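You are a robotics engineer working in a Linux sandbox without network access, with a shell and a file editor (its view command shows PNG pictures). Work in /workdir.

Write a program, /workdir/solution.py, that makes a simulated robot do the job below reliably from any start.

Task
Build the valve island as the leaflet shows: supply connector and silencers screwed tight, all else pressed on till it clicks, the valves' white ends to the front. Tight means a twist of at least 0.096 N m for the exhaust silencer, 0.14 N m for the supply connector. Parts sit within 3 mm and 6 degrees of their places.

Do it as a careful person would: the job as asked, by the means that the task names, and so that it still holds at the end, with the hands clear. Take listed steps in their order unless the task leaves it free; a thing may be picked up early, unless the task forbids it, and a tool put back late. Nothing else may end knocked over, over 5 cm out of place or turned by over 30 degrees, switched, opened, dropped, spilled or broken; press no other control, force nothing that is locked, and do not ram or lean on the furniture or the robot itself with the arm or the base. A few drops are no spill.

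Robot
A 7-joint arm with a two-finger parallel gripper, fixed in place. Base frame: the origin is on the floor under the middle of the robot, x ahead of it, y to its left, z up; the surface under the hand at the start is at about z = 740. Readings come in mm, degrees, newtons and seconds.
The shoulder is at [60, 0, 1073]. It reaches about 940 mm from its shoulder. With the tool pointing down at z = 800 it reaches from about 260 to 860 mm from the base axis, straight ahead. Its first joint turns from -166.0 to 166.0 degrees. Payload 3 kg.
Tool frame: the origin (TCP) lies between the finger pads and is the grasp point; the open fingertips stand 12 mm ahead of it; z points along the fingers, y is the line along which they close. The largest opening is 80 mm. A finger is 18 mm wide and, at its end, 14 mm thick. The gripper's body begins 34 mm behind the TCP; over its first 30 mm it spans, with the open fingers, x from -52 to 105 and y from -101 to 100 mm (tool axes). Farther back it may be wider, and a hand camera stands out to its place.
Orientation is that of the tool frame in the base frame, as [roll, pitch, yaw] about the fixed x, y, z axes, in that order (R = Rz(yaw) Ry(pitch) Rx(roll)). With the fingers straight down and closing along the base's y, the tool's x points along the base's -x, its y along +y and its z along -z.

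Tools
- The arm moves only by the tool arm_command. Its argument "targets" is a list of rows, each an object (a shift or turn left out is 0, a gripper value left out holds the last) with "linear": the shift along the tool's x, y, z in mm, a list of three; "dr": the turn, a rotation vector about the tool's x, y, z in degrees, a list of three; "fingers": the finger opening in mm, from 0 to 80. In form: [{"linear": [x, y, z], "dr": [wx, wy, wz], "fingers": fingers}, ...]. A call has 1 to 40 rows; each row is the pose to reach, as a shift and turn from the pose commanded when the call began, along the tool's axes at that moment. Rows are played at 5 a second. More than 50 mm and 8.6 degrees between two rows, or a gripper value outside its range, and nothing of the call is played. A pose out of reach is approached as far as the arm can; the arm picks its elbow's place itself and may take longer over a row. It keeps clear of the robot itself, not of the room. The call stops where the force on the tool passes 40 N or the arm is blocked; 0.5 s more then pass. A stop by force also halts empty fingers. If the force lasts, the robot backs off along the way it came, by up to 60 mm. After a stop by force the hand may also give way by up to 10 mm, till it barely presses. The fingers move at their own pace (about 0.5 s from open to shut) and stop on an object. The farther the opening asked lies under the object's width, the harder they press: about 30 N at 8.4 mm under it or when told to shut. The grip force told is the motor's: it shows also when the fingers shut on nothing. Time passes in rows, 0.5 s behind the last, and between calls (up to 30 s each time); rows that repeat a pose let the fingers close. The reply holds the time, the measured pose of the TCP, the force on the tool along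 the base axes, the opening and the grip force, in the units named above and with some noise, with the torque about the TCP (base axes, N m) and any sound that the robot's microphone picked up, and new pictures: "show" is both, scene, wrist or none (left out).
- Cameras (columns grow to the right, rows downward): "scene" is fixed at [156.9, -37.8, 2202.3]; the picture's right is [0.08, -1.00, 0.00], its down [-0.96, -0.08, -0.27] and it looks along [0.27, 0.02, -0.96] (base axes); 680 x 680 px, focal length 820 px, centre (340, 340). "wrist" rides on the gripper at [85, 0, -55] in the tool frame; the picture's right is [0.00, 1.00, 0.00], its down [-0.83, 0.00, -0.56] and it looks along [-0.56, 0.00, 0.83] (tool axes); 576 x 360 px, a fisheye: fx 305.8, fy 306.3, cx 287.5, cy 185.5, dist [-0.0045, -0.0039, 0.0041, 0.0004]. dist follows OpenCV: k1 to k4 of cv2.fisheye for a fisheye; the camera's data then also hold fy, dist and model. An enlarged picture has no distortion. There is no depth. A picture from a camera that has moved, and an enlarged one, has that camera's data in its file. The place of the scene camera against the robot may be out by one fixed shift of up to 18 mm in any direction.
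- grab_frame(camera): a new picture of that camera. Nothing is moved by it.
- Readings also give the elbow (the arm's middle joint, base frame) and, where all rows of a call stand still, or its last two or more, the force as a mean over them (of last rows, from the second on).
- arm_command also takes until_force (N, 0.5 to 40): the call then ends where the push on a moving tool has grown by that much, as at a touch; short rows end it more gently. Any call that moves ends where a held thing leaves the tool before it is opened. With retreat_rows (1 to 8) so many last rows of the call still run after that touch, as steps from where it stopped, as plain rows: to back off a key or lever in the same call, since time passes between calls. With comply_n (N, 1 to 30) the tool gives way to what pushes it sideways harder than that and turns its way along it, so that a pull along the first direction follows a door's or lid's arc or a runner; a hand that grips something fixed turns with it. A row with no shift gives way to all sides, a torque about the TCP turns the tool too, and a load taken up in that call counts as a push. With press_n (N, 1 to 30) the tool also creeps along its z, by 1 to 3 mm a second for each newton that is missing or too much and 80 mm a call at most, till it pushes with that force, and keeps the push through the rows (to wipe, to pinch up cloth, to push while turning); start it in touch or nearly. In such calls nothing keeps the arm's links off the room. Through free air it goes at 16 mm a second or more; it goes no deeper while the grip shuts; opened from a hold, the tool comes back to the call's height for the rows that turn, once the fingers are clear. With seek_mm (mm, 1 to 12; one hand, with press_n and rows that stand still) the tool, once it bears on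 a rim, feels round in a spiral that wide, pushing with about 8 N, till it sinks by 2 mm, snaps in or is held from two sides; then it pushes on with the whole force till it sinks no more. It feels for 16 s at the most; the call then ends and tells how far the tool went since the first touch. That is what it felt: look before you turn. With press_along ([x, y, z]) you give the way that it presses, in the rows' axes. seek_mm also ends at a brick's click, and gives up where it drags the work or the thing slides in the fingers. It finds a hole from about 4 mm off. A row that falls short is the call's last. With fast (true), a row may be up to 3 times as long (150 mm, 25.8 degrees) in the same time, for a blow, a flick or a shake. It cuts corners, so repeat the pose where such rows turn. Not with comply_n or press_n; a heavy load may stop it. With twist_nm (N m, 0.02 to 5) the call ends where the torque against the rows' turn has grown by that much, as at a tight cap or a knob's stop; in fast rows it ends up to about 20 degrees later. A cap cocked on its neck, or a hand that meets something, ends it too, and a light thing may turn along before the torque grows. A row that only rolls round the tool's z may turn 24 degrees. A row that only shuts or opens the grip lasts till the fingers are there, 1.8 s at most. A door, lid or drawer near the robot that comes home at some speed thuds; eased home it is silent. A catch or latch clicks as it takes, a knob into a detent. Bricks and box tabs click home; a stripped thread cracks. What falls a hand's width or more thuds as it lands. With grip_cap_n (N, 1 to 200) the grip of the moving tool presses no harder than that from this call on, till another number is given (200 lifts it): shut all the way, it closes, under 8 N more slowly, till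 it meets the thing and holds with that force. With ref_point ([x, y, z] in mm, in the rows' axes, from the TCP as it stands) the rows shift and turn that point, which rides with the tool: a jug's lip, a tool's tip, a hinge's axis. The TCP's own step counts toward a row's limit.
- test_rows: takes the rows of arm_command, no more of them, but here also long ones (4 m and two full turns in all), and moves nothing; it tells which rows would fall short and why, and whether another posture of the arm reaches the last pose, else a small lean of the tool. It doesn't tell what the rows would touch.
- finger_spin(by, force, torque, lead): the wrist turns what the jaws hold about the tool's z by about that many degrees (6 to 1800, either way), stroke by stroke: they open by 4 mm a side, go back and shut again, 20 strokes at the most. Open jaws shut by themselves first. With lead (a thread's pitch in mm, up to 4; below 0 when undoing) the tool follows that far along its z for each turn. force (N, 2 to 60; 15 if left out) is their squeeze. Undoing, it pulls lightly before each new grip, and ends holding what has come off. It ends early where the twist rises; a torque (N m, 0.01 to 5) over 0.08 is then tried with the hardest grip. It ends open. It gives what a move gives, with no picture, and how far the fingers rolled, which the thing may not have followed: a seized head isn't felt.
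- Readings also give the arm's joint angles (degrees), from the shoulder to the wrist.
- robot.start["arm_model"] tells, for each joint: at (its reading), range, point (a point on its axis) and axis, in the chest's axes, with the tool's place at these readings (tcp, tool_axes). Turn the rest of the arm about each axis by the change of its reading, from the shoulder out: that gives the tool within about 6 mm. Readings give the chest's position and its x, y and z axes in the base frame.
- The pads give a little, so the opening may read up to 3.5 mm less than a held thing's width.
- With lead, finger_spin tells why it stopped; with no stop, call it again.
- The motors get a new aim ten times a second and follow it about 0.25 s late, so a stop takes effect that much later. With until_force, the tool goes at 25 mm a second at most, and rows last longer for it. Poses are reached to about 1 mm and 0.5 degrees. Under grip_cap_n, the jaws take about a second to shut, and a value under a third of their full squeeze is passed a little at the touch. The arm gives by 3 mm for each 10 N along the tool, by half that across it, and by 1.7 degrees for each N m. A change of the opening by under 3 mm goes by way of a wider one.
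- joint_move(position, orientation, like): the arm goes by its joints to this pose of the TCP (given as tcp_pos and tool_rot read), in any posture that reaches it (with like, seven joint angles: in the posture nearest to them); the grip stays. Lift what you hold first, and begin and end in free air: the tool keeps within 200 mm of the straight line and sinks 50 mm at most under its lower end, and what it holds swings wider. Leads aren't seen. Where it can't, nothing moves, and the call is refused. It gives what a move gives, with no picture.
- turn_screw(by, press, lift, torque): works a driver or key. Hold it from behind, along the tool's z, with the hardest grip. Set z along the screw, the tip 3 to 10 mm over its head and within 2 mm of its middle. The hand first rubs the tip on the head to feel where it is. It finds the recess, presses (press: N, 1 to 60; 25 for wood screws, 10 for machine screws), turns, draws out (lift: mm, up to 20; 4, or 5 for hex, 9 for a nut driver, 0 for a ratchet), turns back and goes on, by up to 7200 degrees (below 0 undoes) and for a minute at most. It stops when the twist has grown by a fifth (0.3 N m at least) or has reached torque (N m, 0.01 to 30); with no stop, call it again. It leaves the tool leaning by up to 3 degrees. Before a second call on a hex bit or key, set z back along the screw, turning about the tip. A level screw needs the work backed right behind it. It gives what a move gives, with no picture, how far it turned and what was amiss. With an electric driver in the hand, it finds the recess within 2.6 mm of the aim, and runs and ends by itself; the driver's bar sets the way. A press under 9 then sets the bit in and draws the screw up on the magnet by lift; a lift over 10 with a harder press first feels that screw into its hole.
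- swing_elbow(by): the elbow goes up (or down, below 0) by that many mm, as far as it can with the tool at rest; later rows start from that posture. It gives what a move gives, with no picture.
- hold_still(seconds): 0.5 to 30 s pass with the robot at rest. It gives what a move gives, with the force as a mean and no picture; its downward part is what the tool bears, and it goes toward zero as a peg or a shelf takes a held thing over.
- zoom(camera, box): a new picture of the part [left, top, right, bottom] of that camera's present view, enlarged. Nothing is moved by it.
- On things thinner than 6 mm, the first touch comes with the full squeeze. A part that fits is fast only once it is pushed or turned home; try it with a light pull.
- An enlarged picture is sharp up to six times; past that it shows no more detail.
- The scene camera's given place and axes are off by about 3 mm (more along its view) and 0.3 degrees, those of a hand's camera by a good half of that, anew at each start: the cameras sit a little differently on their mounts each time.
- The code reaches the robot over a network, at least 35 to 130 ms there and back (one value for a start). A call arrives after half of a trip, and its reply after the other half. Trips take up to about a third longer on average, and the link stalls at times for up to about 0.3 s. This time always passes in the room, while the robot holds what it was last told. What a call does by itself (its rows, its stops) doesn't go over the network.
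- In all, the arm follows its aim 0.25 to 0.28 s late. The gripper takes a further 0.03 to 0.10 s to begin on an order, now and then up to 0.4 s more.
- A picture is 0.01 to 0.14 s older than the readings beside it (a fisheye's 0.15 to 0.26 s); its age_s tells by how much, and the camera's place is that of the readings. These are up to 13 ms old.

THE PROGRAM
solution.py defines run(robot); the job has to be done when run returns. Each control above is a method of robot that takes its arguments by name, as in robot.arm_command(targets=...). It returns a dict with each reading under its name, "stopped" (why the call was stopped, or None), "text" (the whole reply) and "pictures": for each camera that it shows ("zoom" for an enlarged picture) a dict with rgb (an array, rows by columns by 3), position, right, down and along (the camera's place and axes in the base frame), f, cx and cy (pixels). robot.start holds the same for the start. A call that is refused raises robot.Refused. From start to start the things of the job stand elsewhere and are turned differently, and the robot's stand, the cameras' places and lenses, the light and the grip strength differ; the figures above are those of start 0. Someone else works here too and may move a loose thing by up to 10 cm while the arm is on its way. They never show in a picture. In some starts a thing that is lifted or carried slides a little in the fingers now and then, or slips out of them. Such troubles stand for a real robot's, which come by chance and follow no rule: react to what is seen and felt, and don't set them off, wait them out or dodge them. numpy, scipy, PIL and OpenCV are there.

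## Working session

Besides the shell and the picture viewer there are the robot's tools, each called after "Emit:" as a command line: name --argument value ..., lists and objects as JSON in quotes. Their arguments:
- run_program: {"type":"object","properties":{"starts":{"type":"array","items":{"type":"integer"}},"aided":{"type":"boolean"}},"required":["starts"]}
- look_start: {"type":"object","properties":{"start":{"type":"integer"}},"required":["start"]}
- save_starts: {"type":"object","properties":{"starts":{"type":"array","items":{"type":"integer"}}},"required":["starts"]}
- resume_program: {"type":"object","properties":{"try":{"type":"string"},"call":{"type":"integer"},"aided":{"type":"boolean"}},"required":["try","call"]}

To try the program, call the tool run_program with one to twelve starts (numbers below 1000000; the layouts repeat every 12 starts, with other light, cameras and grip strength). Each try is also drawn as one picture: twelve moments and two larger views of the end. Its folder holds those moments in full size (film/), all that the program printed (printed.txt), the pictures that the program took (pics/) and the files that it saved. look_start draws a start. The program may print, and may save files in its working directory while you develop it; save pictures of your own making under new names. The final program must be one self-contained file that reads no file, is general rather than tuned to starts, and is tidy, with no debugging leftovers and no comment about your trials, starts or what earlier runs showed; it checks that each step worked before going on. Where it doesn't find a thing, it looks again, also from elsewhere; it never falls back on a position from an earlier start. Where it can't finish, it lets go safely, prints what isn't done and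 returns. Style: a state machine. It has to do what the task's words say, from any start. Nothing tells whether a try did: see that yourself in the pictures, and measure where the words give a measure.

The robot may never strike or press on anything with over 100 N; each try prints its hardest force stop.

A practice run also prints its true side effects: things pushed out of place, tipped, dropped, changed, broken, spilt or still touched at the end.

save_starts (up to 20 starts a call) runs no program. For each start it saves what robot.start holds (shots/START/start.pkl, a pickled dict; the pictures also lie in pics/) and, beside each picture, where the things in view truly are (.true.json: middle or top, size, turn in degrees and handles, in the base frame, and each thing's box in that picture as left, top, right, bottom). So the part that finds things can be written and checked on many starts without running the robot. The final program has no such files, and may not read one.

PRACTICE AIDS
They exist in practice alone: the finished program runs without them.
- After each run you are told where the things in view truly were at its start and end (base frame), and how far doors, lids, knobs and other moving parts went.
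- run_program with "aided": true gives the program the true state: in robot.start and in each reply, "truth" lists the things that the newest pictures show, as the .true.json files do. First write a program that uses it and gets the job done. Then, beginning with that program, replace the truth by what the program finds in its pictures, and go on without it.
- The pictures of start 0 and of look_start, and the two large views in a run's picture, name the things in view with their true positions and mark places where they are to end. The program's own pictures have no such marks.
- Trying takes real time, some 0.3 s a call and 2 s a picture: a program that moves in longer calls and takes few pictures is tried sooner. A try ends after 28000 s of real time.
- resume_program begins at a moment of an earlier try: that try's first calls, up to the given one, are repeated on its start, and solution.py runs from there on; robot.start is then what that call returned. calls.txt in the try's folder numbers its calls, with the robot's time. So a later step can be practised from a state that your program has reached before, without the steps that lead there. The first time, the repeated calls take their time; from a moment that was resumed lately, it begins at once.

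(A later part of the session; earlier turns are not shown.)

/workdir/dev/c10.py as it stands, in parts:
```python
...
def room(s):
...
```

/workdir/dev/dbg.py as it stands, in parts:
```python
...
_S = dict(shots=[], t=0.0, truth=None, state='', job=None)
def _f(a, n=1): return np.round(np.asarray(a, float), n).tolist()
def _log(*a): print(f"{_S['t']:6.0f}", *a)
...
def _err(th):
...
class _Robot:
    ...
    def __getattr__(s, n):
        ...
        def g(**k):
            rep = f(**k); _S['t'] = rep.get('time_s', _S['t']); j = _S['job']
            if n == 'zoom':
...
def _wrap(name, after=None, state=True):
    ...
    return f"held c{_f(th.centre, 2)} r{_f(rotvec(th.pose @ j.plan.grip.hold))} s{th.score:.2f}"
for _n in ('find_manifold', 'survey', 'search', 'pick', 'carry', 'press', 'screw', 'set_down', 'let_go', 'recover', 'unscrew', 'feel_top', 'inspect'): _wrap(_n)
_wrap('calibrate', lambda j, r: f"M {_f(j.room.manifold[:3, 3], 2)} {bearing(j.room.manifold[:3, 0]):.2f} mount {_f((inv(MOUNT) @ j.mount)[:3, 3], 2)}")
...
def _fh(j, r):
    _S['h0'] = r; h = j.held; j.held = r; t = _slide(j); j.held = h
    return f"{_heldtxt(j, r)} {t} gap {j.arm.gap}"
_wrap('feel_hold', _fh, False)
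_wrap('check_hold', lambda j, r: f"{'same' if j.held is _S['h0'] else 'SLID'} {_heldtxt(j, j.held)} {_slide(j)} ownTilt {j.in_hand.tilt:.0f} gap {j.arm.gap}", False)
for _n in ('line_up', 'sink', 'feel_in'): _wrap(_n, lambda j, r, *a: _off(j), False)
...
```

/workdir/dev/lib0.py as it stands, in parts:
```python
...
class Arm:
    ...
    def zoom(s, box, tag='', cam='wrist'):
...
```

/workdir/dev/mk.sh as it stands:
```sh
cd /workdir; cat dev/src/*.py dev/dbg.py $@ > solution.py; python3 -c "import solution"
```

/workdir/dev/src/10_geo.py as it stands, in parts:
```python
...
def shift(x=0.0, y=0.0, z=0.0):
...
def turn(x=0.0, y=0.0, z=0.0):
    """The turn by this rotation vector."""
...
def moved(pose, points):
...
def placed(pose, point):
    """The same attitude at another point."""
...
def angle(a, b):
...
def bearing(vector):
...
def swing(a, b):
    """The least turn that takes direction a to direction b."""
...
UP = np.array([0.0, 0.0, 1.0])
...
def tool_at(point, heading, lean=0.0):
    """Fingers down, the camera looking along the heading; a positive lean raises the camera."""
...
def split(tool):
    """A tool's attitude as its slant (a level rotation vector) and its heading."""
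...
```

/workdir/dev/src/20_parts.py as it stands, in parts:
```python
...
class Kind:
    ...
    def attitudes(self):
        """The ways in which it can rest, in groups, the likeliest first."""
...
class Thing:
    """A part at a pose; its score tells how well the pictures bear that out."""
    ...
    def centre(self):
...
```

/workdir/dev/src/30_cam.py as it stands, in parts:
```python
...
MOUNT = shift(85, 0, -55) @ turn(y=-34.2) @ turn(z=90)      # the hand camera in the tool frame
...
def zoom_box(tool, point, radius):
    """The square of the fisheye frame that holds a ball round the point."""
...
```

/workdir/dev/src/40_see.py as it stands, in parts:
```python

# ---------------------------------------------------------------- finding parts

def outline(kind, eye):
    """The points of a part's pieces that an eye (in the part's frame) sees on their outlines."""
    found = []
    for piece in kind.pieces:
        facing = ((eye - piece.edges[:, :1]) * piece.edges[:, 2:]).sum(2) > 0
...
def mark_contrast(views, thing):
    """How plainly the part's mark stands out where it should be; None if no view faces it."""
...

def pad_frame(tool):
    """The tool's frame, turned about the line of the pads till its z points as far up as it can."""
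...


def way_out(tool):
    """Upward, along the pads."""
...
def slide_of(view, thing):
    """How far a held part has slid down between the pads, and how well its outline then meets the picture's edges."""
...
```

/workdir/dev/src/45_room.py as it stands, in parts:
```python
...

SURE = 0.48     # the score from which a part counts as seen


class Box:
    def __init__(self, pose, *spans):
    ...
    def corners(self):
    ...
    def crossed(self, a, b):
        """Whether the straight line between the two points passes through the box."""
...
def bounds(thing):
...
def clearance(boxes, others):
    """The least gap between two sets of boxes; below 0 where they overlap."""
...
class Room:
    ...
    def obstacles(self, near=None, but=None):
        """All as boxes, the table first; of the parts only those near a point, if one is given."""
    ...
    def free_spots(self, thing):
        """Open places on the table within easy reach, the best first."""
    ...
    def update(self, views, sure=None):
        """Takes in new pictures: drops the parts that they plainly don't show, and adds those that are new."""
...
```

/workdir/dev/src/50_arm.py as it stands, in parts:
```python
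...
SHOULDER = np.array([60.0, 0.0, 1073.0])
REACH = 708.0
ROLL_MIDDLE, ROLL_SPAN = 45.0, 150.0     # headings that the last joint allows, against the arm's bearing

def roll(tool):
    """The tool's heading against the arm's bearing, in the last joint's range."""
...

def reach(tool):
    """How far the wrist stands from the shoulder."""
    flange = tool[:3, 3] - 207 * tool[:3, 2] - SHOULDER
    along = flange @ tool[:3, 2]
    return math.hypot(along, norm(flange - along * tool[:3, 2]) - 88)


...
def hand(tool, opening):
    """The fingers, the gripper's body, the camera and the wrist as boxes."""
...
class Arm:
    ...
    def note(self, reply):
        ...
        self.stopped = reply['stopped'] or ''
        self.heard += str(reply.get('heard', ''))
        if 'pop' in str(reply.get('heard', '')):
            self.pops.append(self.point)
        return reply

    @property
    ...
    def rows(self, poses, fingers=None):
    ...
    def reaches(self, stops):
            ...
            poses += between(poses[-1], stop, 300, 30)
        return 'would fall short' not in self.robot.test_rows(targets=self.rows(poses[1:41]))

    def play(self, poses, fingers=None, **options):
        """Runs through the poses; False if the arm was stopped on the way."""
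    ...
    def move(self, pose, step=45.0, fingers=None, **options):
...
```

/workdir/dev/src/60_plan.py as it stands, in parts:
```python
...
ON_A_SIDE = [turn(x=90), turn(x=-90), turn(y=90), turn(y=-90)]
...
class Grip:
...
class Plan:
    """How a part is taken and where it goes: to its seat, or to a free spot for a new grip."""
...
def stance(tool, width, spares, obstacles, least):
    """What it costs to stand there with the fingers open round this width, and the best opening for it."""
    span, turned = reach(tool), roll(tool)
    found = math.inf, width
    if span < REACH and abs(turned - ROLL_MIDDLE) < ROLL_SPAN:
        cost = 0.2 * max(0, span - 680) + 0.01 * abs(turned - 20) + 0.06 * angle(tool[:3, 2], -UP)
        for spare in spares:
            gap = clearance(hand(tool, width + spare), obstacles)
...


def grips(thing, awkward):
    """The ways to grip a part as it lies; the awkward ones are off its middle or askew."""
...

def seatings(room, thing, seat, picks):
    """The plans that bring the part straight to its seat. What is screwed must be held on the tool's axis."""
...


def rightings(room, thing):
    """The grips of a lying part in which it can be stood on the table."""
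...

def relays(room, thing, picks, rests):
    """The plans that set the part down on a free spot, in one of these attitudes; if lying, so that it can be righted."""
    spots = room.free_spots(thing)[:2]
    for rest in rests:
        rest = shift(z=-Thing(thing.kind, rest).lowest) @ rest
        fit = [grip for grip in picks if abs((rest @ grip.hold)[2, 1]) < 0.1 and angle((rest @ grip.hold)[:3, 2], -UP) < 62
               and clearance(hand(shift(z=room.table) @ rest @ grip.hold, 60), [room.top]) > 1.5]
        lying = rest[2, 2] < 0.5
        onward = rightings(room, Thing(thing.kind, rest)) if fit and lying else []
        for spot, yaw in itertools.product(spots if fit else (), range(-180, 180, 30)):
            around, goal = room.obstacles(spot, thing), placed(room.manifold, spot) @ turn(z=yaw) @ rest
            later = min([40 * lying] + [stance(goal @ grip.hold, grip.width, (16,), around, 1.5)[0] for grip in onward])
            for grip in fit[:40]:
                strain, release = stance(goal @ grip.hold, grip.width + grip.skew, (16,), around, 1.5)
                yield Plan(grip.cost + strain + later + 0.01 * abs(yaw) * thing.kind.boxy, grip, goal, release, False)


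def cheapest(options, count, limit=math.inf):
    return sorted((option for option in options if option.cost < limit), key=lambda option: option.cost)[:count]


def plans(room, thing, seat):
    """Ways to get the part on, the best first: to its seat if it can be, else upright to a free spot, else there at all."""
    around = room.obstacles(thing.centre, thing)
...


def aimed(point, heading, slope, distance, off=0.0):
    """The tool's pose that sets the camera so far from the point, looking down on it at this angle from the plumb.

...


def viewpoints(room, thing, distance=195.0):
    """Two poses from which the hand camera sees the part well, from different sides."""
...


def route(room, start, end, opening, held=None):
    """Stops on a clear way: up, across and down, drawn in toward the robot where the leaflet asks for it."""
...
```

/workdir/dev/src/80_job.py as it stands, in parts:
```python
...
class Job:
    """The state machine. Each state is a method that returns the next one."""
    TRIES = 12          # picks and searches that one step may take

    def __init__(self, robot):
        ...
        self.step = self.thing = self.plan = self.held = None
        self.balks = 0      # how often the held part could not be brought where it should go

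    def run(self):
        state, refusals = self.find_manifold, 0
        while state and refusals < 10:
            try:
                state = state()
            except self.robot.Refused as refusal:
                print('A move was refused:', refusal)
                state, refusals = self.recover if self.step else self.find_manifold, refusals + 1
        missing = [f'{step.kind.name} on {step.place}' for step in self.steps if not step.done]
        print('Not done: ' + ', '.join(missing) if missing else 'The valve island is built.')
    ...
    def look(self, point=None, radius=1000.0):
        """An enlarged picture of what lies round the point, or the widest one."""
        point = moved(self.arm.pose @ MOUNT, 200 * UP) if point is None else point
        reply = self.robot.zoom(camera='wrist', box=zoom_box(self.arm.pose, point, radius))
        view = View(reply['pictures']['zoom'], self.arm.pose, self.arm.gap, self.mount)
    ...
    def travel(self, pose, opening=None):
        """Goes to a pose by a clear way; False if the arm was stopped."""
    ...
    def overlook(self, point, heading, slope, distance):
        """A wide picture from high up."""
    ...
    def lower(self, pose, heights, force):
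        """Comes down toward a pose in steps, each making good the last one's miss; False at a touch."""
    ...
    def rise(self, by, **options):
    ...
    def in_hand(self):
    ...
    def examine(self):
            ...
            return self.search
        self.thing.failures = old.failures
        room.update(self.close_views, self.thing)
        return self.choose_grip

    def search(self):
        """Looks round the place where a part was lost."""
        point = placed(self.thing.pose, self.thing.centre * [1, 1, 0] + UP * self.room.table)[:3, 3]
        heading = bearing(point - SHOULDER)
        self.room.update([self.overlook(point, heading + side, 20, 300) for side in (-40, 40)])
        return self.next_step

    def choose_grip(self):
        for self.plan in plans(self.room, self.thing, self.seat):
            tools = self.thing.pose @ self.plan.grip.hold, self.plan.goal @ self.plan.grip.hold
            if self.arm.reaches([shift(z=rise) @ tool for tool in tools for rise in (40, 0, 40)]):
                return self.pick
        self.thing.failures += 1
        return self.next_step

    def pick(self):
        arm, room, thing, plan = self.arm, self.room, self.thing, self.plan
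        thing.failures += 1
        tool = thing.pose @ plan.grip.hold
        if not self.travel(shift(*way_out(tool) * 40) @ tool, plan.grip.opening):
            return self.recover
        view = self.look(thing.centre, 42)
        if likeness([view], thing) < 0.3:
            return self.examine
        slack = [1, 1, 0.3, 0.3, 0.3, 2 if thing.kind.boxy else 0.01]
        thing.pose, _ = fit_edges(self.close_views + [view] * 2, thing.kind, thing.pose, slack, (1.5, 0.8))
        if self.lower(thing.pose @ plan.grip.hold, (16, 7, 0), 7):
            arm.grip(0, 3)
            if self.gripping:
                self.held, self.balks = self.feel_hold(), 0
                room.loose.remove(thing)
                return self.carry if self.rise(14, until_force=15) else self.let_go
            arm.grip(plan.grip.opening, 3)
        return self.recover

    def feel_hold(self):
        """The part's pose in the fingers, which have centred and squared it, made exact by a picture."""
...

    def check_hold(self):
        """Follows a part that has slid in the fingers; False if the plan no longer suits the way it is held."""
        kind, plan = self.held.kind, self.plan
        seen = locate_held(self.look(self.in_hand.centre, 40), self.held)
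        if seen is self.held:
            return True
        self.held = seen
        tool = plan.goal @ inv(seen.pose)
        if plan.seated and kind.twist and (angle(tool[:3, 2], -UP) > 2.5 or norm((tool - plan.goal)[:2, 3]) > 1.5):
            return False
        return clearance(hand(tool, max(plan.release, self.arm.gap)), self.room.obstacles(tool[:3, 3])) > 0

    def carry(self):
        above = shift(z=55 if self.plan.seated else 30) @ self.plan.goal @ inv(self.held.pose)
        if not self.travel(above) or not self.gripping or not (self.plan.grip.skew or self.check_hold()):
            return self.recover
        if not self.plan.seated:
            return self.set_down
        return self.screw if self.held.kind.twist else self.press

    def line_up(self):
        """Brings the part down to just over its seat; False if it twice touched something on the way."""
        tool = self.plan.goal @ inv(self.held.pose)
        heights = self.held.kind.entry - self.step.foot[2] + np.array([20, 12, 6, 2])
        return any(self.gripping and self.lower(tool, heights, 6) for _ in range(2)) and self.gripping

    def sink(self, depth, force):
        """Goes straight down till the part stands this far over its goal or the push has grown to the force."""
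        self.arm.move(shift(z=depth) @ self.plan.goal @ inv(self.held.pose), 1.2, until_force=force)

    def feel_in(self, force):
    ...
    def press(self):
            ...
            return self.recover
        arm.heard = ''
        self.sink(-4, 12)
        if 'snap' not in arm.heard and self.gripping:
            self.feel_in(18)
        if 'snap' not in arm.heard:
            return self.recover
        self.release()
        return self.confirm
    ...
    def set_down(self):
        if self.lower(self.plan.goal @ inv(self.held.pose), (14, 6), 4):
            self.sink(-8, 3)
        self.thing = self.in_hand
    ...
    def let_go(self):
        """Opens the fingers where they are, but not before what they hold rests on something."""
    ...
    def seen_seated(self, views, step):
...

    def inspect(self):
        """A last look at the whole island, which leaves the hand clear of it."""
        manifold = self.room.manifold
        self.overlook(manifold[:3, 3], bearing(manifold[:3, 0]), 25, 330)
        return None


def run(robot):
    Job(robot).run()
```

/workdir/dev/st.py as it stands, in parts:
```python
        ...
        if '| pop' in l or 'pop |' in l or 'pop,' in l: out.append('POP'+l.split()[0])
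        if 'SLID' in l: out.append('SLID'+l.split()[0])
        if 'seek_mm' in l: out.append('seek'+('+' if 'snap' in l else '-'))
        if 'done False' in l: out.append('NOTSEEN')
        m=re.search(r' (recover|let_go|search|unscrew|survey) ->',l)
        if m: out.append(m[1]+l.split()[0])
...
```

```bash
cd /workdir; cp -r dev/src dev/src_bak1; python3 - <<'EOF'
import re
def sub(path, old, new, count=1):
    s=open(path).read(); assert s.count(old)>=1, (path, old[:60]); open(path,'w').write(s.replace(old,new,count))
A='dev/src/50_arm.py'
sub(A,'''REACH = 708.0
''','''UPPER_ARM, FOREARM, REACH = 326.6, 392.8, 708.0
''')
sub(A,'''def reach(tool):
    """How far the wrist stands from the shoulder."""
    flange = tool[:3, 3] - 207 * tool[:3, 2] - SHOULDER
    along = flange @ tool[:3, 2]
    return math.hypot(along, norm(flange - along * tool[:3, 2]) - 88)
''','''def wrist(tool):
    """Where the wrist stands from the shoulder, along the tool and across it."""
    flange = tool[:3, 3] - 207 * tool[:3, 2] - SHOULDER
    along = flange @ tool[:3, 2]
    return along, norm(flange - along * tool[:3, 2]) - 88


def reach(tool):
    return math.hypot(*wrist(tool))


def wrist_bend(tool):
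    """The sixth joint's angle, roughly."""
    span = reach(tool)
    forearm = np.clip((span ** 2 + FOREARM ** 2 - UPPER_ARM ** 2) / (2 * span * FOREARM), -1, 1)
    return bearing(wrist(tool)) - math.degrees(math.acos(forearm)) - 12.1
''')
sub(A,'''        self.heard += str(reply.get('heard', ''))
        if 'pop' in str(reply.get('heard', '')):
            self.pops.append(self.point)
        return reply
''','''        return self.listen(reply)

    def listen(self, reply):
        sounds = str(reply.get('heard', ''))
        self.heard += sounds
        if 'pop' in sounds:
            self.pops.append(self.point)
        return reply
''')
sub(A,"not in self.robot.test_rows(targets=self.rows(poses[1:41]))","not in self.listen(self.robot.test_rows(targets=self.rows(poses[1:41])))")

P='dev/src/60_plan.py'
sub(P,'''    span, turned = reach(tool), roll(tool)
    found = math.inf, width
    if span < REACH and abs(turned - ROLL_MIDDLE) < ROLL_SPAN:
        cost = 0.2 * max(0, span - 680) + 0.01 * abs(turned - 20) + 0.06 * angle(tool[:3, 2], -UP)
''','''    span, turned, bend = reach(tool), roll(tool), wrist_bend(tool)
    found = math.inf, width
    if span < REACH and abs(turned - ROLL_MIDDLE) < ROLL_SPAN and bend > -15:
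        cost = 0.2 * (max(0, span - 680) + max(0, -bend)) + 0.01 * abs(turned - 20) + 0.06 * angle(tool[:3, 2], -UP)
''')
sub(P,'''def seatings(room''','''def end_grips(thing):
    """The ways to grip a lying part by its two ends, which only serve to get it out of a corner."""
    for way, lean, aside, lift in itertools.product((1, -1), range(-45, 46, 15), (-4.5, 0, 4.5), (0, 3)):
        closing = way * thing.pose[:3, 2]
        tool = tool_at((0, 0, 0), bearing(closing) - 90)
        tool = swing(tool[:3, 1], closing) @ tool
        point = thing.centre + aside * tool[:3, 0]
        tool = tool @ turn(y=lean)
        point[2] = max(point[2], thing.lowest + 1.2 + 12 * abs(tool[2, 2]) + 9 * abs(tool[2, 0])) + lift
        if abs(closing[2]) < 0.3:
            yield Grip(3 + 0.4 * (abs(aside) + lift), inv(thing.pose) @ placed(tool, point), thing.kind.height, 0)


def seatings(room''')
s=open(P).read()
a=s.index('def relays(room'); b=s.index('def cheapest')
s=s[:a]+'''def relays(room, thing, picks, rests):
    """The plans that set the part down on a free spot in one of these attitudes.

    A part laid on its side may be let go just over the table, and lies so that it can be righted."""
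    spots = room.free_spots(thing)[:2]
    for rest in rests:
        rest = shift(z=-Thing(thing.kind, rest).lowest) @ rest
        lying = rest[2, 2] < 0.5
        fit = [(grip, max(0, 2 - clearance(hand(shift(z=room.table) @ rest @ grip.hold, 60), [room.top])))
               for grip in picks if abs((rest @ grip.hold)[2, 1]) < 0.1 and angle((rest @ grip.hold)[:3, 2], -UP) < 62]
        fit = [(grip, hover) for grip, hover in fit if hover < (9 if lying else 0.5)][:40]
        onward = rightings(room, Thing(thing.kind, rest)) if fit and lying else []
        for spot, yaw in itertools.product(spots if fit else (), range(-180, 180, 30)):
            around, goal = room.obstacles(spot, thing), placed(room.manifold, spot) @ turn(z=yaw) @ rest
            later = min([40 * lying] + [stance(goal @ grip.hold, grip.width, (16,), around, 1.5)[0] for grip in onward])
            for grip, hover in fit:
                end = shift(z=hover) @ goal
                strain, release = stance(end @ grip.hold, grip.width + grip.skew, (16,), around, 1.5)
                cost = grip.cost + strain + later + 0.5 * hover + 0.01 * abs(yaw) * thing.kind.boxy
                yield Plan(cost, grip, end, release, False)


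'''+s[b:]
a=s.index('def plans(room'); b=s.index('def aimed')
s=s[:a]+'''def open_grips(room, thing, candidates, missed):
    """Those of the grips that the hand can get to, the best first; one like a pick that failed counts as worse."""
    around, picks = room.obstacles(thing.centre, thing), list(candidates)
    for grip in picks:
        tool = thing.pose @ grip.hold
        strain, grip.opening = stance(tool, grip.width + grip.skew, (16, 11, 7), around, 1.5)
        grip.cost += strain + 5 * sum(norm((tool - other)[:3, 3]) < 25 and norm((tool - other)[:3, :3]) < 0.4 for other in missed)
    return cheapest(picks, 1000)


def plans(room, thing, seat, missed=()):
    """Ways to get the part on, the best first: to its seat, else upright to a free spot, else there at all."""
    for awkward in (False, True):
        picks = open_grips(room, thing, grips(thing, awkward), missed)
        yield from cheapest(seatings(room, thing, seat, picks), 12, 30)
        yield from cheapest(relays(room, thing, picks, [turn()]), 40, 60)
    if thing.tilt > 35:
        picks = cheapest(picks + open_grips(room, thing, end_grips(thing), missed), 1000)
        yield from cheapest(relays(room, thing, picks, ON_A_SIDE), 40)


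def drag_stroke(room, thing):
    """Where shut fingers start and end that draw the part by its top toward open ground, or None."""
    around = room.obstacles(thing.centre, thing)
    beside = [box for box in around if box.corners[:, 2].max() > thing.lowest + 3]
    top = thing.centre + UP * (thing.centre[2] - thing.lowest)
    strokes = []
    for way in (moved(turn(z=heading), [1, 0, 0]) for heading in range(0, 360, 30)):
        gaps = [clearance([bounds(Thing(thing.kind, shift(*way * far) @ thing.pose))], beside) for far in (0, 10, 20, 35)]
        if min(gaps) < min(gaps[0], 1) - 1.5:
            continue
        for heading, lean, ahead in itertools.product(range(0, 360, 45), (0, -20, 20), (0, 6)):
            start = tool_at(top + way * ahead, bearing(way) + heading, lean) @ shift(z=-12)
            start = shift(z=9 * abs(start[2, 0])) @ start
            end = shift(*way * 35) @ start
            strain = max(stance(tool, 0, (0,), around, 1)[0] for tool in (start, end))
            strokes.append((strain + 0.3 * ahead - min(gaps[-1], 30), start, end))
    cost, *stroke = min(strokes, key=lambda entry: entry[0], default=[math.inf])
    return stroke if cost < math.inf else None


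'''+s[b:]
a=s.index('def viewpoints(room'); b=s.index('def route')
s=s[:a]+'''def sights(room, thing, distance):
    """The poses from which the hand camera can look at the part, each with its cost and the camera's place."""
    point = thing.centre
    around = room.obstacles(point, thing)
    for heading, (slope, off) in itertools.product(range(-90, 181, 30), ((12, 12), (24, 10), (36, 0), (50, -5))):
        tool = aimed(point, bearing(point - SHOULDER) + heading, slope, distance, off)
        if reach(tool) < REACH - 5 and wrist_bend(tool) > -15 and abs(roll(tool) - ROLL_MIDDLE) < ROLL_SPAN \\
                and clearance(hand(tool, 80), around) > 20:
            eye = (tool @ MOUNT)[:3, 3]
            hidden = np.mean([any(box.crossed(point + UP * rise, eye) for box in around[1:]) for rise in (-6, 4, 12)])
            yield 10 * hidden + abs(heading) / 60 + abs(slope - 26) / 12, tool, eye


def viewpoints(room, thing, distance=195.0):
    """Two poses from which the hand camera sees the part well, from different sides."""
    pairs = [(a[0] + b[0] + 0.3 * max(0, 24 - angle(a[2] - thing.centre, b[2] - thing.centre)), a[1], b[1])
             for a, b in itertools.combinations(sights(room, thing, distance), 2)]
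    if not pairs:
        return viewpoints(room, thing, distance + 40) if distance < 350 else []
    return min(pairs, key=lambda pair: pair[0])[1:]


def facing(room, thing):
    """A pose from which the hand camera sees the part's mark, or None."""
    point, normal = thing.mark
    options = [(cost, tool) for cost, tool, eye in sights(room, thing, 195.0) if angle(eye - point, normal) < 60]
    return min(options, key=lambda option: option[0])[1] if options else None


'''+s[b:]
open(P,'w').write(s)

S='dev/src/40_see.py'
sub(S,'''def pad_frame(tool):''','''def right_way_up(views, thing):
    """Of the poses with the part's outline, the one that its mark bears out best, else the most upright."""
    def evidence(twin):
        contrast = mark_contrast(views, twin)
        return (0 if contrast is None else 1 if contrast > MARKED else -1) - twin.tilt / 360

    return max(thing.twins, key=evidence) if thing.kind.mark else thing


def pad_frame(tool):''')
sub(S,'''# ---------------------------------------------------------------- finding parts
''','''# ---------------------------------------------------------------- finding parts

SURE = 0.48     # the score from which a part counts as seen
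MARKED = 0.2    # the contrast from which its mark does

''')
sub('dev/src/45_room.py','''SURE = 0.48     # the score from which a part counts as seen


''','')

J='dev/src/80_job.py'
sub(J,'''    TRIES = 12 ''','''    TRIES = 20 ''')
sub(J,'''        self.balks = 0      # how often the held part could not be brought where it should go
''','''        self.missed = []    # the tool's poses in the picks that failed
        self.balks = 0      # how often the held part could not be brought where it should go
        self.inspections = 0
''')
sub(J,'''        state, refusals = self.find_manifold, 0
        while state and refusals < 10:
            try:
                state = state()
            except self.robot.Refused as refusal:
                print('A move was refused:', refusal)
                state, refusals = self.recover if self.step else self.find_manifold, refusals + 1
''','''        state, faults = self.find_manifold, 0
        while state and faults < 12:
            try:
                state = state()
            except Exception as fault:
                print(f'The state {state.__name__} failed: {fault!r}')
                faults += 1
                state = self.give_up if faults > 9 else self.recover if self.step else self.find_manifold
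''')
sub(J,"reply = self.robot.zoom(camera='wrist', box=zoom_box(self.arm.pose, point, radius))","reply = self.arm.listen(self.robot.zoom(camera='wrist', box=zoom_box(self.arm.pose, point, radius)))")
sub(J,'''        self.thing.failures = old.failures
        room.update(self.close_views, self.thing)
        return self.choose_grip
''','''        self.thing.failures = old.failures
        room.update(self.close_views, self.thing)
        return self.read_mark if self.thing.kind.mark else self.choose_grip

    def read_mark(self):
        """Tells which way up the part is. One that may have fallen over is looked at from its sides too."""
        thing, views = self.thing, list(self.close_views)
        for twin in thing.twins if self.step.tries > 1 or thing.tilt > 35 else ():
            contrasts = [mark_contrast(views, other) for other in thing.twins]
            if contrasts.count(None) > 1 and max(contrast or 0 for contrast in contrasts) < MARKED \\
                    and mark_contrast(views, twin) is None:
                self.room.loose.remove(thing)
                pose = facing(self.room, twin)
                self.room.loose.append(thing)
                if pose is not None and self.travel(pose, 80):
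                    views.append(self.look(thing.centre, 65))
        thing.pose = right_way_up(views, thing).pose
        return self.choose_grip
''')
sub(J,'''        for self.plan in plans(self.room, self.thing, self.seat):''','''        for self.plan in plans(self.room, self.thing, self.seat, self.missed):''')
sub(J,'''        self.thing.failures += 1
        return self.next_step

    def pick(self):''','''        self.thing.failures += 1
        spares = [thing for thing in self.room.loose if thing.kind is self.thing.kind and not thing.failures]
        return self.next_step if spares or self.thing.failures < 2 else self.drag

    def drag(self):
        """Draws a part that cannot be gripped where it lies out into the open."""
        arm, stroke = self.arm, drag_stroke(self.room, self.thing)
        if stroke and self.travel(shift(z=35) @ stroke[0], 0):
            if self.lower(stroke[0], (16, 6), 3):
                arm.move(shift(z=-6) @ stroke[0], 1.2, until_force=3)
            start, way = arm.point, (stroke[1] - stroke[0])[:3, 3]
            arm.play([shift(*way * share) @ arm.pose for share in np.linspace(0, 1, 15)], press_n=4,
                     press_along=(-arm.pose[2, :3]).tolist())
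            self.thing.pose = shift(*(arm.point - start) * [1, 1, 0]) @ self.thing.pose
            self.rise(35)
        return self.next_step

    def pick(self):''')
sub(J,'''        if self.lower(thing.pose @ plan.grip.hold, (16, 7, 0), 7):
            arm.grip(0, 3)
''','''        tool = thing.pose @ plan.grip.hold
        if self.lower(tool, (16, 7, 0), 7) and norm(arm.point - tool[:3, 3]) < 2.5:
            arm.grip(0, 3)
''')
sub(J,'''            arm.grip(plan.grip.opening, 3)
        return self.recover
''','''            arm.grip(plan.grip.opening, 3)
        self.missed.append(tool)
        return self.recover
''')
sub(J,'''        if not self.travel(shift(*way_out(tool) * 40) @ tool, plan.grip.opening):
            return self.recover
''','''        if not self.travel(shift(*way_out(tool) * 40) @ tool, plan.grip.opening):
            self.missed.append(tool)
            return self.recover
''')
s=open(J).read()
a=s.index('    def check_hold'); b=s.index('    def sink')
s=s[:a]+'''    def check_hold(self):
        """Follows a part that has slid in the fingers; False if it is gone or can no longer be seated so."""
        if not self.gripping:
            return False
        slide, _ = slide_of(self.look(self.in_hand.centre, 40), self.in_hand)
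        if slide >= 2:
            self.held.pose = inv(self.arm.pose) @ shift(*-slide * way_out(self.arm.pose)) @ self.in_hand.pose
        return True

    def carry(self):
        above = shift(z=55 if self.plan.seated else 30) @ self.plan.goal @ inv(self.held.pose)
        if not self.travel(above) or not self.gripping:
            return self.recover
        if not self.plan.seated:
            return self.set_down
        return self.screw if self.held.kind.twist else self.press

    def line_up(self):
        """Brings the part down to just over its seat; False if it is lost or twice touched something on the way."""
        heights = self.held.kind.entry - self.step.foot[2] + np.array([20, 12, 6, 2])
        self.arm.heard = ''
        for _ in range(2):
            if not self.follow_slide():
                return False
            if self.lower(self.plan.goal @ inv(self.held.pose), heights, 6) or 'snap' in self.arm.heard:
                return self.gripping
            self.rise(30, until_force=15)
        return False

'''.replace('check_hold','follow_slide').replace("False if it is gone or can no longer be seated so","False if it is gone")+s[b:]
open(J,'w').write(s)
sub(J,'''        arm.heard = ''
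        self.sink(-4, 12)
''','''        if 'snap' not in arm.heard:
            self.sink(-4, 12)
''')
sub(J,"self.sink(-8, 3)","self.sink(-20, 3)")
s=open(J).read()
a=s.index('    def inspect'); b=s.index('def run(robot)')
s=s[:a]+'''    def inspect(self):
        """Looks along the whole island; a part that is not seen in its place is felt."""
        manifold, views = self.room.manifold, []
        heading = bearing(manifold[:3, 0])
        self.inspections += 1
        if self.inspections == 1:
            for side in (120, 50, -50, -120):
                point = moved(manifold, [0, side, 15])
                self.travel(aimed(point, heading, 14, 210), 80)
                views.append(self.look(point, 110))
            for step in self.steps:
                if step.done:
                    nearest = sorted(views, key=lambda view: norm(view.eye - step.thing.centre))[:2]
                    step.done = self.seen_seated(nearest, step)
            return self.next_step
        self.overlook(manifold[:3, 3], heading, 25, 330)
        return None

    def give_up(self):
        if self.held:
            self.let_go()
        self.rise(60)
        return None


'''+s[b:]
open(J,'w').write(s)
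EOF
grep -n "let_go" dev/src/80_job.py; python3 dev/c10.py "range(12,24)" v 2>&1 | cut -c1-300
```

```text
283:                return self.carry if self.rise(14, until_force=15) else self.let_go
399:            return self.let_go
406:        return self.let_go
408:    def let_go(self):
476:            self.let_go()
12 sole:R c11 l0 w24/55.87122646268279/55.87122646268279 at[ 2.  4. 32.] k16 s0 r384
13 sole:R c13 l40 w18/25.0/34.0 at[ 0.  0. 38.] k0 s40 r507
14 hose:D c13 l20 w14/30.0/19.5 at[ 0.  0. 28.] k0 s20 r691
15 sole:R c5 l20 w24/40.0/40.0 at[ 0.  0. 32.] k0 s20 r677
16 sole:R c3 l10 w24/40.0/40.0 at[ 0.  0. 32.] k0 s10 r618
17 
18 sole:R c4 l20 w24/40.0/40.0 at[ 0.  0. 35.] k0 s20 r628
19 supp:R c11 l90 w23/34.0/39.0 at[-0.  8. 18.] k0 s0 r651 | sole:R c12 l40 w24/40.0/40.0 at[ 0.  0. 32.] k0 s40 r699
20 blan:R c13 l0 w18/49.19561481983166/49.19561481983166 at[ 4. -2. 26.] k15 s0 r635 | sole:R c1 l0 w24/40.0/40.0 at[ 0.  0. 32.] k0 s0 r651
21 supp:R c13 l60 w23/34.0/39.0 at[ 0.  8. 26.] k0 s30 r680
22 sole:D c12 l20 w18/34.0/19.7 at[ 0.  0. 35.] k0 s20 r683 | sole:R c6 l30 w24/40.0/40.0 at[ 0.  0. 32.] k0 s30 r678
23 sole:D c14 l20 w18/34.0/19.7 at[ 0.  0. 35.] k0 s20 r694
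```

```bash
cd /workdir; time python3 dev/c11.py "[12,14]" 2>&1 | cut -c1-300
```

```text
12 supply x90:l0c9uS,l0c9uS inv:l60c20uS,l30c25uS
12 exhaus x90:l0c10uS,l0c7uS inv:l60c27uS,X
12 hose f x90:l0c14uS,l0c14uS inv:X,X
12 soleno x90:l0c8uS,l0c8uS y90:l30c10uS,u30c11S y-90:u30c8S,l0c10uS inv:l60c21uS,l30c26uS
12 blanki x90:l0c10uS,l0c10uS y90:l0c7uS,u30c18S y-90:u60c10S,l0c7uS inv:l30c19uS,l30c18uS
12 single x90:l0c7uS,l0c7uS y90:l0c7uS,u30c12S y-90:u60c9S,l0c7uS inv:l60c16uS,l30c18uS
14 supply x90:l0c9uS,u30c14S inv:l60c18uS,l60c21uS
14 exhaus x90:l0c7uS,u30c13S inv:l60c26uS,l60c26uS
14 hose f x90:l0c14uS,u30c18S inv:X,X
14 soleno x90:l0c8uS,u30c10S y90:u30c10S,u30c12S y-90:u30c8S,l0c7uS inv:l60c20uS,l60c21uS
14 blanki x90:l0c10uS,u30c19S y90:u60c12S,u30c19S y-90:u60c9S,l0c7uS inv:l30c16uS,l30c18uS
14 single x90:l0c7uS,u30c11S y90:u30c11S,u30c13S y-90:u30c9S,l0c7uS inv:l60c14uS,l60c17uS
real	5m7.076s
user	5m7.123s
sys	0m0.092s
```

```bash
cd /workdir; python3 - <<'EOF'
def sub(path, old, new, count=1):
    s=open(path).read(); assert s.count(old)>=1, (path, old[:60]); open(path,'w').write(s.replace(old,new,count))
sub('dev/src/60_plan.py','hover < (9 if lying','hover < (12 if lying')
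D='dev/dbg.py'
sub(D,"'feel_top', 'inspect'): _wrap(_n)","'feel_top', 'drag', 'give_up'): _wrap(_n)\n_wrap('read_mark', lambda j, r: f'tilt {j.thing.tilt:.0f} {_err(j.thing)}' if j.thing.tilt > 10 or j.step.tries > 1 else None)\n_wrap('inspect', lambda j, r: ''.join('+' if s.done else 'N' for s in j.steps))")
sub(D,"_S['h0'] = r; h","_S['h0'] = r.pose.copy(); h")
sub(D,'''_wrap('check_hold', lambda j, r: f"{'same' if j.held is _S['h0'] else 'SLID'}''','''_wrap('follow_slide', lambda j, r: f"{'same' if np.allclose(j.held.pose, _S['h0']) else 'SLID'}''')
sub(D,"def _f(a","_S['hook'] = None\ndef _f(a")
sub(D,"            rep = f(**k);","            if _S['hook']: _S['hook'](n, k)\n            rep = f(**k);")
EOF
cat > dev/e10.py <<'EOF'

import random
_run0 = run
def run(robot):
    random.seed(str(robot.start['tcp_pos']) + str(robot.start['wrist_force']) + SEED)
    seen = []
    def hook(n, k):
        j = _S['job']
        if n == 'arm_command' and _S['state'] == 'carry' and j.held and not any(j.held is h for h in seen):
            seen.append(j.held); T = k['targets']
            if random.random() < P_DROP and len(T) > 6:
                a = random.randrange(0, len(T) - 4)
                for i, row in enumerate(T):
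                    if i >= a: row['fingers'] = min(80, j.arm.gap + 8) if i < a + 3 else 0
                _log('DROP at row', a, 'of', len(T))
    _S['hook'] = hook
    _run0(robot)
SEED, P_DROP = 'a', 0.3
EOF
python3 - <<'EOF'
s=open('/workdir/dev/st.py').read()
s=s.replace("(recover|let_go|search|unscrew|survey)","(recover|let_go|search|unscrew|survey|drag|give_up)")
s=s.replace("        if 'SLID' in l","        if 'DROP' in l: out.append('DROP'+l.split()[0])\n        if 'failed:' in l: out.append('FAULT '+l.strip()[:120])\n        if 'choose_grip -> ' in l and '-> pick' not in l: out.append('noplan')\n        if 'inspect ->' in l and 'N' in l.split()[-1]: out.append('\\n  INSPECT '+l.split()[-1])\n        if 'SLID' in l")
s=s.replace("r'POP|","r'FAULT|INSP|noplan|POP|")
open('/workdir/dev/st.py','w').write(s)
EOF
sh dev/mk.sh dev/e10.py; sed -n 235,300p dev/src/80_job.py
```

```text
    def search(self):
        """Looks round the place where a part was lost."""
        point = placed(self.thing.pose, self.thing.centre * [1, 1, 0] + UP * self.room.table)[:3, 3]
        heading = bearing(point - SHOULDER)
        self.room.update([self.overlook(point, heading + side, 20, 300) for side in (-40, 40)])
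        return self.next_step

    def choose_grip(self):
        for self.plan in plans(self.room, self.thing, self.seat, self.missed):
            tools = self.thing.pose @ self.plan.grip.hold, self.plan.goal @ self.plan.grip.hold
            if self.arm.reaches([shift(z=rise) @ tool for tool in tools for rise in (40, 0, 40)]):
                return self.pick
        self.thing.failures += 1
        spares = [thing for thing in self.room.loose if thing.kind is self.thing.kind and not thing.failures]
        return self.next_step if spares or self.thing.failures < 2 else self.drag

    def drag(self):
        """Draws a part that cannot be gripped where it lies out into the open."""
        arm, stroke = self.arm, drag_stroke(self.room, self.thing)
        if stroke and self.travel(shift(z=35) @ stroke[0], 0):
            if self.lower(stroke[0], (16, 6), 3):
                arm.move(shift(z=-6) @ stroke[0], 1.2, until_force=3)
            start, way = arm.point, (stroke[1] - stroke[0])[:3, 3]
            arm.play([shift(*way * share) @ arm.pose for share in np.linspace(0, 1, 15)], press_n=4,
                     press_along=(-arm.pose[2, :3]).tolist())
            self.thing.pose = shift(*(arm.point - start) * [1, 1, 0]) @ self.thing.pose
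            self.rise(35)
        return self.next_step

    def pick(self):
        arm, room, thing, plan = self.arm, self.room, self.thing, self.plan
        thing.failures += 1
        tool = thing.pose @ plan.grip.hold
        if not self.travel(shift(*way_out(tool) * 40) @ tool, plan.grip.opening):
            self.missed.append(tool)
            return self.recover
        view = self.look(thing.centre, 42)
        if likeness([view], thing) < 0.3:
            return self.examine
        slack = [1, 1, 0.3, 0.3, 0.3, 2 if thing.kind.boxy else 0.01]
        thing.pose, _ = fit_edges(self.close_views + [view] * 2, thing.kind, thing.pose, slack, (1.5, 0.8))
        tool = thing.pose @ plan.grip.hold
        if self.lower(tool, (16, 7, 0), 7) and norm(arm.point - tool[:3, 3]) < 2.5:
            arm.grip(0, 3)
            if self.gripping:
                self.held, self.balks = self.feel_hold(), 0
                room.loose.remove(thing)
                return self.carry if self.rise(14, until_force=15) else self.let_go
            arm.grip(plan.grip.opening, 3)
        self.missed.append(tool)
        return self.recover

    def feel_hold(self):
        """The part's pose in the fingers, which have centred and squared it, made exact by a picture."""
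        tool, kind = self.arm.pose, self.thing.kind
        held = inv(tool) @ self.thing.pose
        centre = moved(held, kind.centre) * [1, 0, 1]
        if self.plan.grip.skew:
            return Thing(kind, held)
        held = shift(*centre) @ swing(held[:3, :3] @ self.plan.grip.hold[:3, 1], [0, 1, 0]) @ placed(held, 0) @ shift(*-kind.centre)
        view = self.look(moved(tool, centre), 36)
        pose, _ = fit_edges([view], kind, tool @ held, [0.5, 0.1, 0.05, 0.2, 0.3, 0.2], (1.5, 0.8, 0.6), pad_frame(tool))
        return Thing(kind, inv(tool) @ pose)

    def follow_slide(self):
```

```bash
cd /workdir; python3 - <<'EOF'
def sub(path, old, new, count=1):
    s=open(path).read(); assert s.count(old)>=1, (path, old[:60]); open(path,'w').write(s.replace(old,new,count))
J='dev/src/80_job.py'
sub(J,'''        """Looks round the place where a part was lost."""
        point = placed(self.thing.pose, self.thing.centre * [1, 1, 0] + UP * self.room.table)[:3, 3]
        heading = bearing(point - SHOULDER)
        self.room.update([self.overlook(point, heading + side, 20, 300) for side in (-40, 40)])
        return self.next_step
''','''        """Looks round the place where a part was lost, then from other sides, then over the whole table."""
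        room, kind = self.room, self.step.kind
        point = self.thing.centre * [1, 1, 0] + UP * room.table
        wanted = sum(step.kind is kind and not step.thing for step in self.steps)
        for sides, slope, distance in (((-40, 40), 20, 300), ((0, 100), 6, 260)):
            room.update([self.overlook(point, bearing(point - SHOULDER) + side, slope, distance) for side in sides])
            if sum(thing.kind is kind for thing in room.loose) >= wanted:
                return self.next_step
        self.step.tries += 2
        return self.survey
''')
sub('dev/dbg.py',"            rep = f(**k);","            rep = f(**k)\n            if _S.pop('fake', None): rep = dict(rep, stopped='left the tool (test)')\n            pass;")
sub('dev/e10.py','''                _log('DROP''','''                k['targets'] = T[:a + 3] + [dict(T[a + 2], fingers=0)] * 4; _S['fake'] = 1
                _log('DROP''')
EOF
sh dev/mk.sh dev/e10.py
```

```text
(no output)
```

Emit:
run_program --starts '[48,49,50,51,52,53,54,55,56,57,58,59]' --aided true

```text
start 48: the program ran to its end; ended at 1166 s after 566 calls; force stops 0; side effects: none; picture: runs/017_start48/film.png
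truly, at the start (base frame, mm): double valve middle [569.0, 340.0, 764.0], turned -90.0 degrees; single valve middle [569.0, 382.0, 761.0], turned 90.0 degrees; blanking cover middle [635.0, 501.0, 749.0], turned -101.0 degrees; single valve middle [569.0, 256.0, 761.0], turned -90.0 degrees; double valve middle [569.0, 298.0, 764.0], turned 90.0 degrees; solenoid coil middle [790.0, 355.0, 757.0], turned -60.0 degrees; hose fitting middle [735.0, -387.0, 755.0], turned 63.0 degrees; solenoid coil middle [514.0, 96.0, 757.0], turned 28.0 degrees; hose fitting middle [706.0, -323.0, 755.0], turned -131.0 degrees; solenoid coil middle [477.0, 160.0, 757.0], turned -6.0 degrees; hose fitting middle [736.0, -263.0, 755.0], turned -33.0 degrees; solenoid coil middle [484.0, -84.0, 757.0], turned -1.0 degrees; hose fitting middle [686.0, -31.0, 755.0], turned 142.0 degrees; exhaust silencer middle [555.0, -221.0, 771.0], turned -70.0 degrees; exhaust silencer middle [576.0, -277.0, 771.0], turned -70.0 degrees; supply connector middle [611.0, -486.0, 760.0], turned -3.0 degrees
truly, at the end (base frame, mm): double valve middle [586.0, -78.0, 789.0], turned -90.0 degrees; single valve middle [586.0, -44.0, 786.0], turned -90.0 degrees; blanking cover middle [586.0, -10.0, 779.0], turned -90.0 degrees; single valve middle [586.0, 24.0, 786.0], turned -90.0 degrees; double valve middle [586.0, 58.0, 789.0], turned -90.0 degrees; solenoid coil middle [626.0, -78.0, 787.0], turned -91.0 degrees; hose fitting middle [545.0, -78.0, 776.0], turned 76.0 degrees; solenoid coil middle [626.0, 58.0, 787.0], turned -91.0 degrees; hose fitting middle [545.0, -44.0, 776.0], turned -129.0 degrees; solenoid coil middle [626.0, -44.0, 787.0], turned -90.0 degrees; hose fitting middle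 [545.0, 24.0, 776.0], turned -33.0 degrees; solenoid coil middle [626.0, 24.0, 787.0], turned -90.0 degrees; hose fitting middle [545.0, 58.0, 776.0], turned 143.0 degrees; exhaust silencer middle [616.0, -132.0, 784.0], turned -56.0 degrees; exhaust silencer middle [558.0, -132.0, 784.0], turned -50.0 degrees; supply connector middle [586.0, 112.0, 780.0], turned 62.0 degrees
 w 14 open 30.0 rel 19.5 at [0.0, 0.0, 25.0] lean 10 roll 17/9 reach 668/382
  1138 feel_hold ->  (0.1s #124) held c[0.83, -0.01, 9.16] r[0.0, 0.1, -0.0] s1.00 true-in-tool [1.7, -0.3, 8.4] tilt 0 gap 13.0
  1139 pick -> carry (0.2s #124) 
  1143 carry -> press (0.0s #124) 
  1143 follow_slide -> True (0.1s #125) same held c[0.83, -0.01, 9.16] r[0.0, 0.1, -0.0] s1.00 true-in-tool [1.7, 0.7, 9.1] tilt 1 ownTilt 0 gap 13.0
  1149 line_up -> True (0.1s #125) off [0.37, 0.2, 12.43] rot [-0.4, 0.3, -0.1] F [0.0, 0.3, -0.7] gap 13.0
  1152    > arm_ {'until_force': 12} |  | snap | p [544.9, -78.3, 784.9] F [0.6, 1.2, 7.7] T [-0.09, 0.04, 0.02] gap 13.0 
  1152 sink ->  (0.0s #125) off [0.56, 0.05, 0.03] rot [0.2, 0.1, 0.0] F [0.6, 1.2, 7.7] gap 13.0
  1157 press -> confirm (0.1s #125) 
  1158 confirm -> next_step (0.1s #126) done True err[0.1, -0.3, -0.3] dyaw 0.0 tilt 0.0/0
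  1164 inspect -> next_step (0.5s #130) ++++++++++++++++
  1166 inspect ->  (0.1s #131) ++++++++++++++++
The valve island is built.



                                                                                                                                                                                                                                                                                                                                                                                                                                                                                                                                                                                                                                                                                                                                                                                                                                                                                                                                                                                                                                                                                                                                                                                                                                                                                                                                                                                                                                                        
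real 1542 sim 1166 done 16 tries [1, 1, 1, 3, 2, 2, 2, 2, 3, 2, 2, 3, 1, 1, 1, 1]

start 49: the program ran to its end; ended at 1488 s after 761 calls; force stops 0; side effects: none; picture: runs/017_start49/film.png
truly, at the start (base frame, mm): double valve middle [608.0, 427.0, 764.0], turned -89.0 degrees; single valve middle [589.0, 484.0, 763.0], turned 148.0 degrees; blanking cover middle [457.0, 296.0, 749.0], turned 47.0 degrees; single valve middle [621.0, 310.0, 761.0], turned -98.0 degrees; double valve middle [609.0, 385.0, 764.0], turned 91.0 degrees; solenoid coil middle [715.0, 169.0, 757.0], turned 63.0 degrees; hose fitting middle [501.0, -111.0, 755.0], turned 112.0 degrees; solenoid coil middle [347.0, 58.0, 757.0], turned -118.0 degrees; hose fitting middle [498.0, 47.0, 755.0], turned -146.0 degrees; solenoid coil middle [327.0, 291.0, 757.0], turned 36.0 degrees; hose fitting middle [512.0, -176.0, 755.0], turned 109.0 degrees; solenoid coil middle [705.0, 84.0, 757.0], turned -127.0 degrees; hose fitting middle [602.0, -397.0, 755.0], turned -48.0 degrees; exhaust silencer middle [598.0, -120.0, 767.0], turned 142.0 degrees; exhaust silencer middle [613.0, -248.0, 771.0], turned -90.0 degrees; supply connector middle [613.0, -308.0, 768.0], turned -90.0 degrees
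truly, at the end (base frame, mm): double valve middle [586.0, -28.0, 789.0], turned -90.0 degrees; single valve middle [586.0, 6.0, 786.0], turned -90.0 degrees; blanking cover middle [586.0, 40.0, 779.0], turned -90.0 degrees; single valve middle [586.0, 74.0, 786.0], turned -90.0 degrees; double valve middle [586.0, 108.0, 789.0], turned -90.0 degrees; solenoid coil middle [626.0, 108.0, 787.0], turned 90.0 degrees; hose fitting middle [545.0, 74.0, 776.0], turned 111.0 degrees; solenoid coil middle [626.0, 74.0, 787.0], turned -90.0 degrees; hose fitting middle [545.0, 108.0, 776.0], turned 100.0 degrees; solenoid coil middle [626.0, 6.0, 787.0], turned -90.0 degrees; hose fitting middle [545.0, 6.0, 776.0], turned 107.0 degrees; solenoid coil middle [626.0, -28.0, 787.0], turned 90.0 degrees; hose fitting middle [545.0, -28.0, 776.0], turned -34.0 degrees; exhaust silencer middle [558.0, -82.0, 784.0], turned 21.0 degrees; exhaust silencer middle [616.0, -82.0, 784.0], turned -81.0 degrees; supply connector middle [586.0, 162.0, 780.0], turned 3.0 degrees
-0.81, 0.03, 9.63] r[-0.0, 0.3, -0.0] s1.00 true-in-tool [-0.1, 0.0, 9.1] tilt 0 gap 13.1
  1462 pick -> carry (0.2s #175) 
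  1467 carry -> press (0.0s #175) 
  1467 follow_slide -> True (0.1s #176) same held c[-0.81, 0.03, 9.63] r[-0.0, 0.3, -0.0] s1.00 true-in-tool [-0.5, 0.0, 9.1] tilt 0 ownTilt 0 gap 13.1
  1472 line_up -> True (0.1s #176) off [0.81, 0.28, 12.57] rot [-0.1, 0.1, 0.0] F [0.1, 0.1, -0.2] gap 13.1
  1476    > arm_ {'until_force': 12} | stopped in row 15: the force on the tool changed by as much as was asked; the commanded pose now lies on the r | snap | p [544.8, -28.2, 785.1] F [0.3, 0.0, 1.4] T [-0.01, 0.03, -0.01] gap 13.1 
  1476 sink ->  (0.0s #176) off [0.76, -0.22, -0.23] rot [-0.1, 0.0, 0.0] F [0.3, 0.0, 1.4] gap 13.1
  1478 press -> confirm (0.1s #176) 
  1480 confirm -> next_step (0.1s #177) done True err[-0.1, 0.0, -0.3] dyaw 0.0 tilt 0.0/0
  1486 inspect -> next_step (0.7s #181) ++++++++++++++++
  1488 inspect ->  (0.1s #182) ++++++++++++++++
The valve island is built.



                                                                                                                                                                                                                                                                                                                                                                                                                                                                                                                                                                                                                                                                                                                                                                                                                                                                                                                                                                                                                                                                                                                                                                                                                                                                                                                                                                                                                                                        
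real 1930 sim 1488 done 16 tries [1, 3, 3, 2, 2, 3, 2, 3, 4, 2, 3, 6, 4, 1, 1, 1]

start 50: the program ran to its end; ended at 1886 s after 899 calls; force stops 0; side effects: none; picture: runs/017_start50/film.png
truly, at the start (base frame, mm): double valve middle [226.0, 767.0, 764.0], turned 168.0 degrees; single valve middle [60.0, 772.0, 756.0], turned -81.0 degrees; blanking cover middle [387.0, 633.0, 749.0], turned -35.0 degrees; single valve middle [301.0, 680.0, 761.0], turned -47.0 degrees; double valve middle [273.0, 711.0, 764.0], turned 133.0 degrees; solenoid coil middle [149.0, 704.0, 757.0], turned 133.0 degrees; hose fitting middle [572.0, 211.0, 755.0], turned 98.0 degrees; solenoid coil middle [218.0, 608.0, 757.0], turned -55.0 degrees; hose fitting middle [785.0, 339.0, 755.0], turned -100.0 degrees; solenoid coil middle [510.0, 578.0, 757.0], turned -28.0 degrees; hose fitting middle [668.0, 435.0, 755.0], turned -164.0 degrees; solenoid coil middle [414.0, 364.0, 757.0], turned 142.0 degrees; hose fitting middle [849.0, 257.0, 755.0], turned 56.0 degrees; exhaust silencer middle [672.0, 336.0, 771.0], turned -45.0 degrees; exhaust silencer middle [715.0, 293.0, 771.0], turned -45.0 degrees; supply connector middle [757.0, 251.0, 768.0], turned -45.0 degrees
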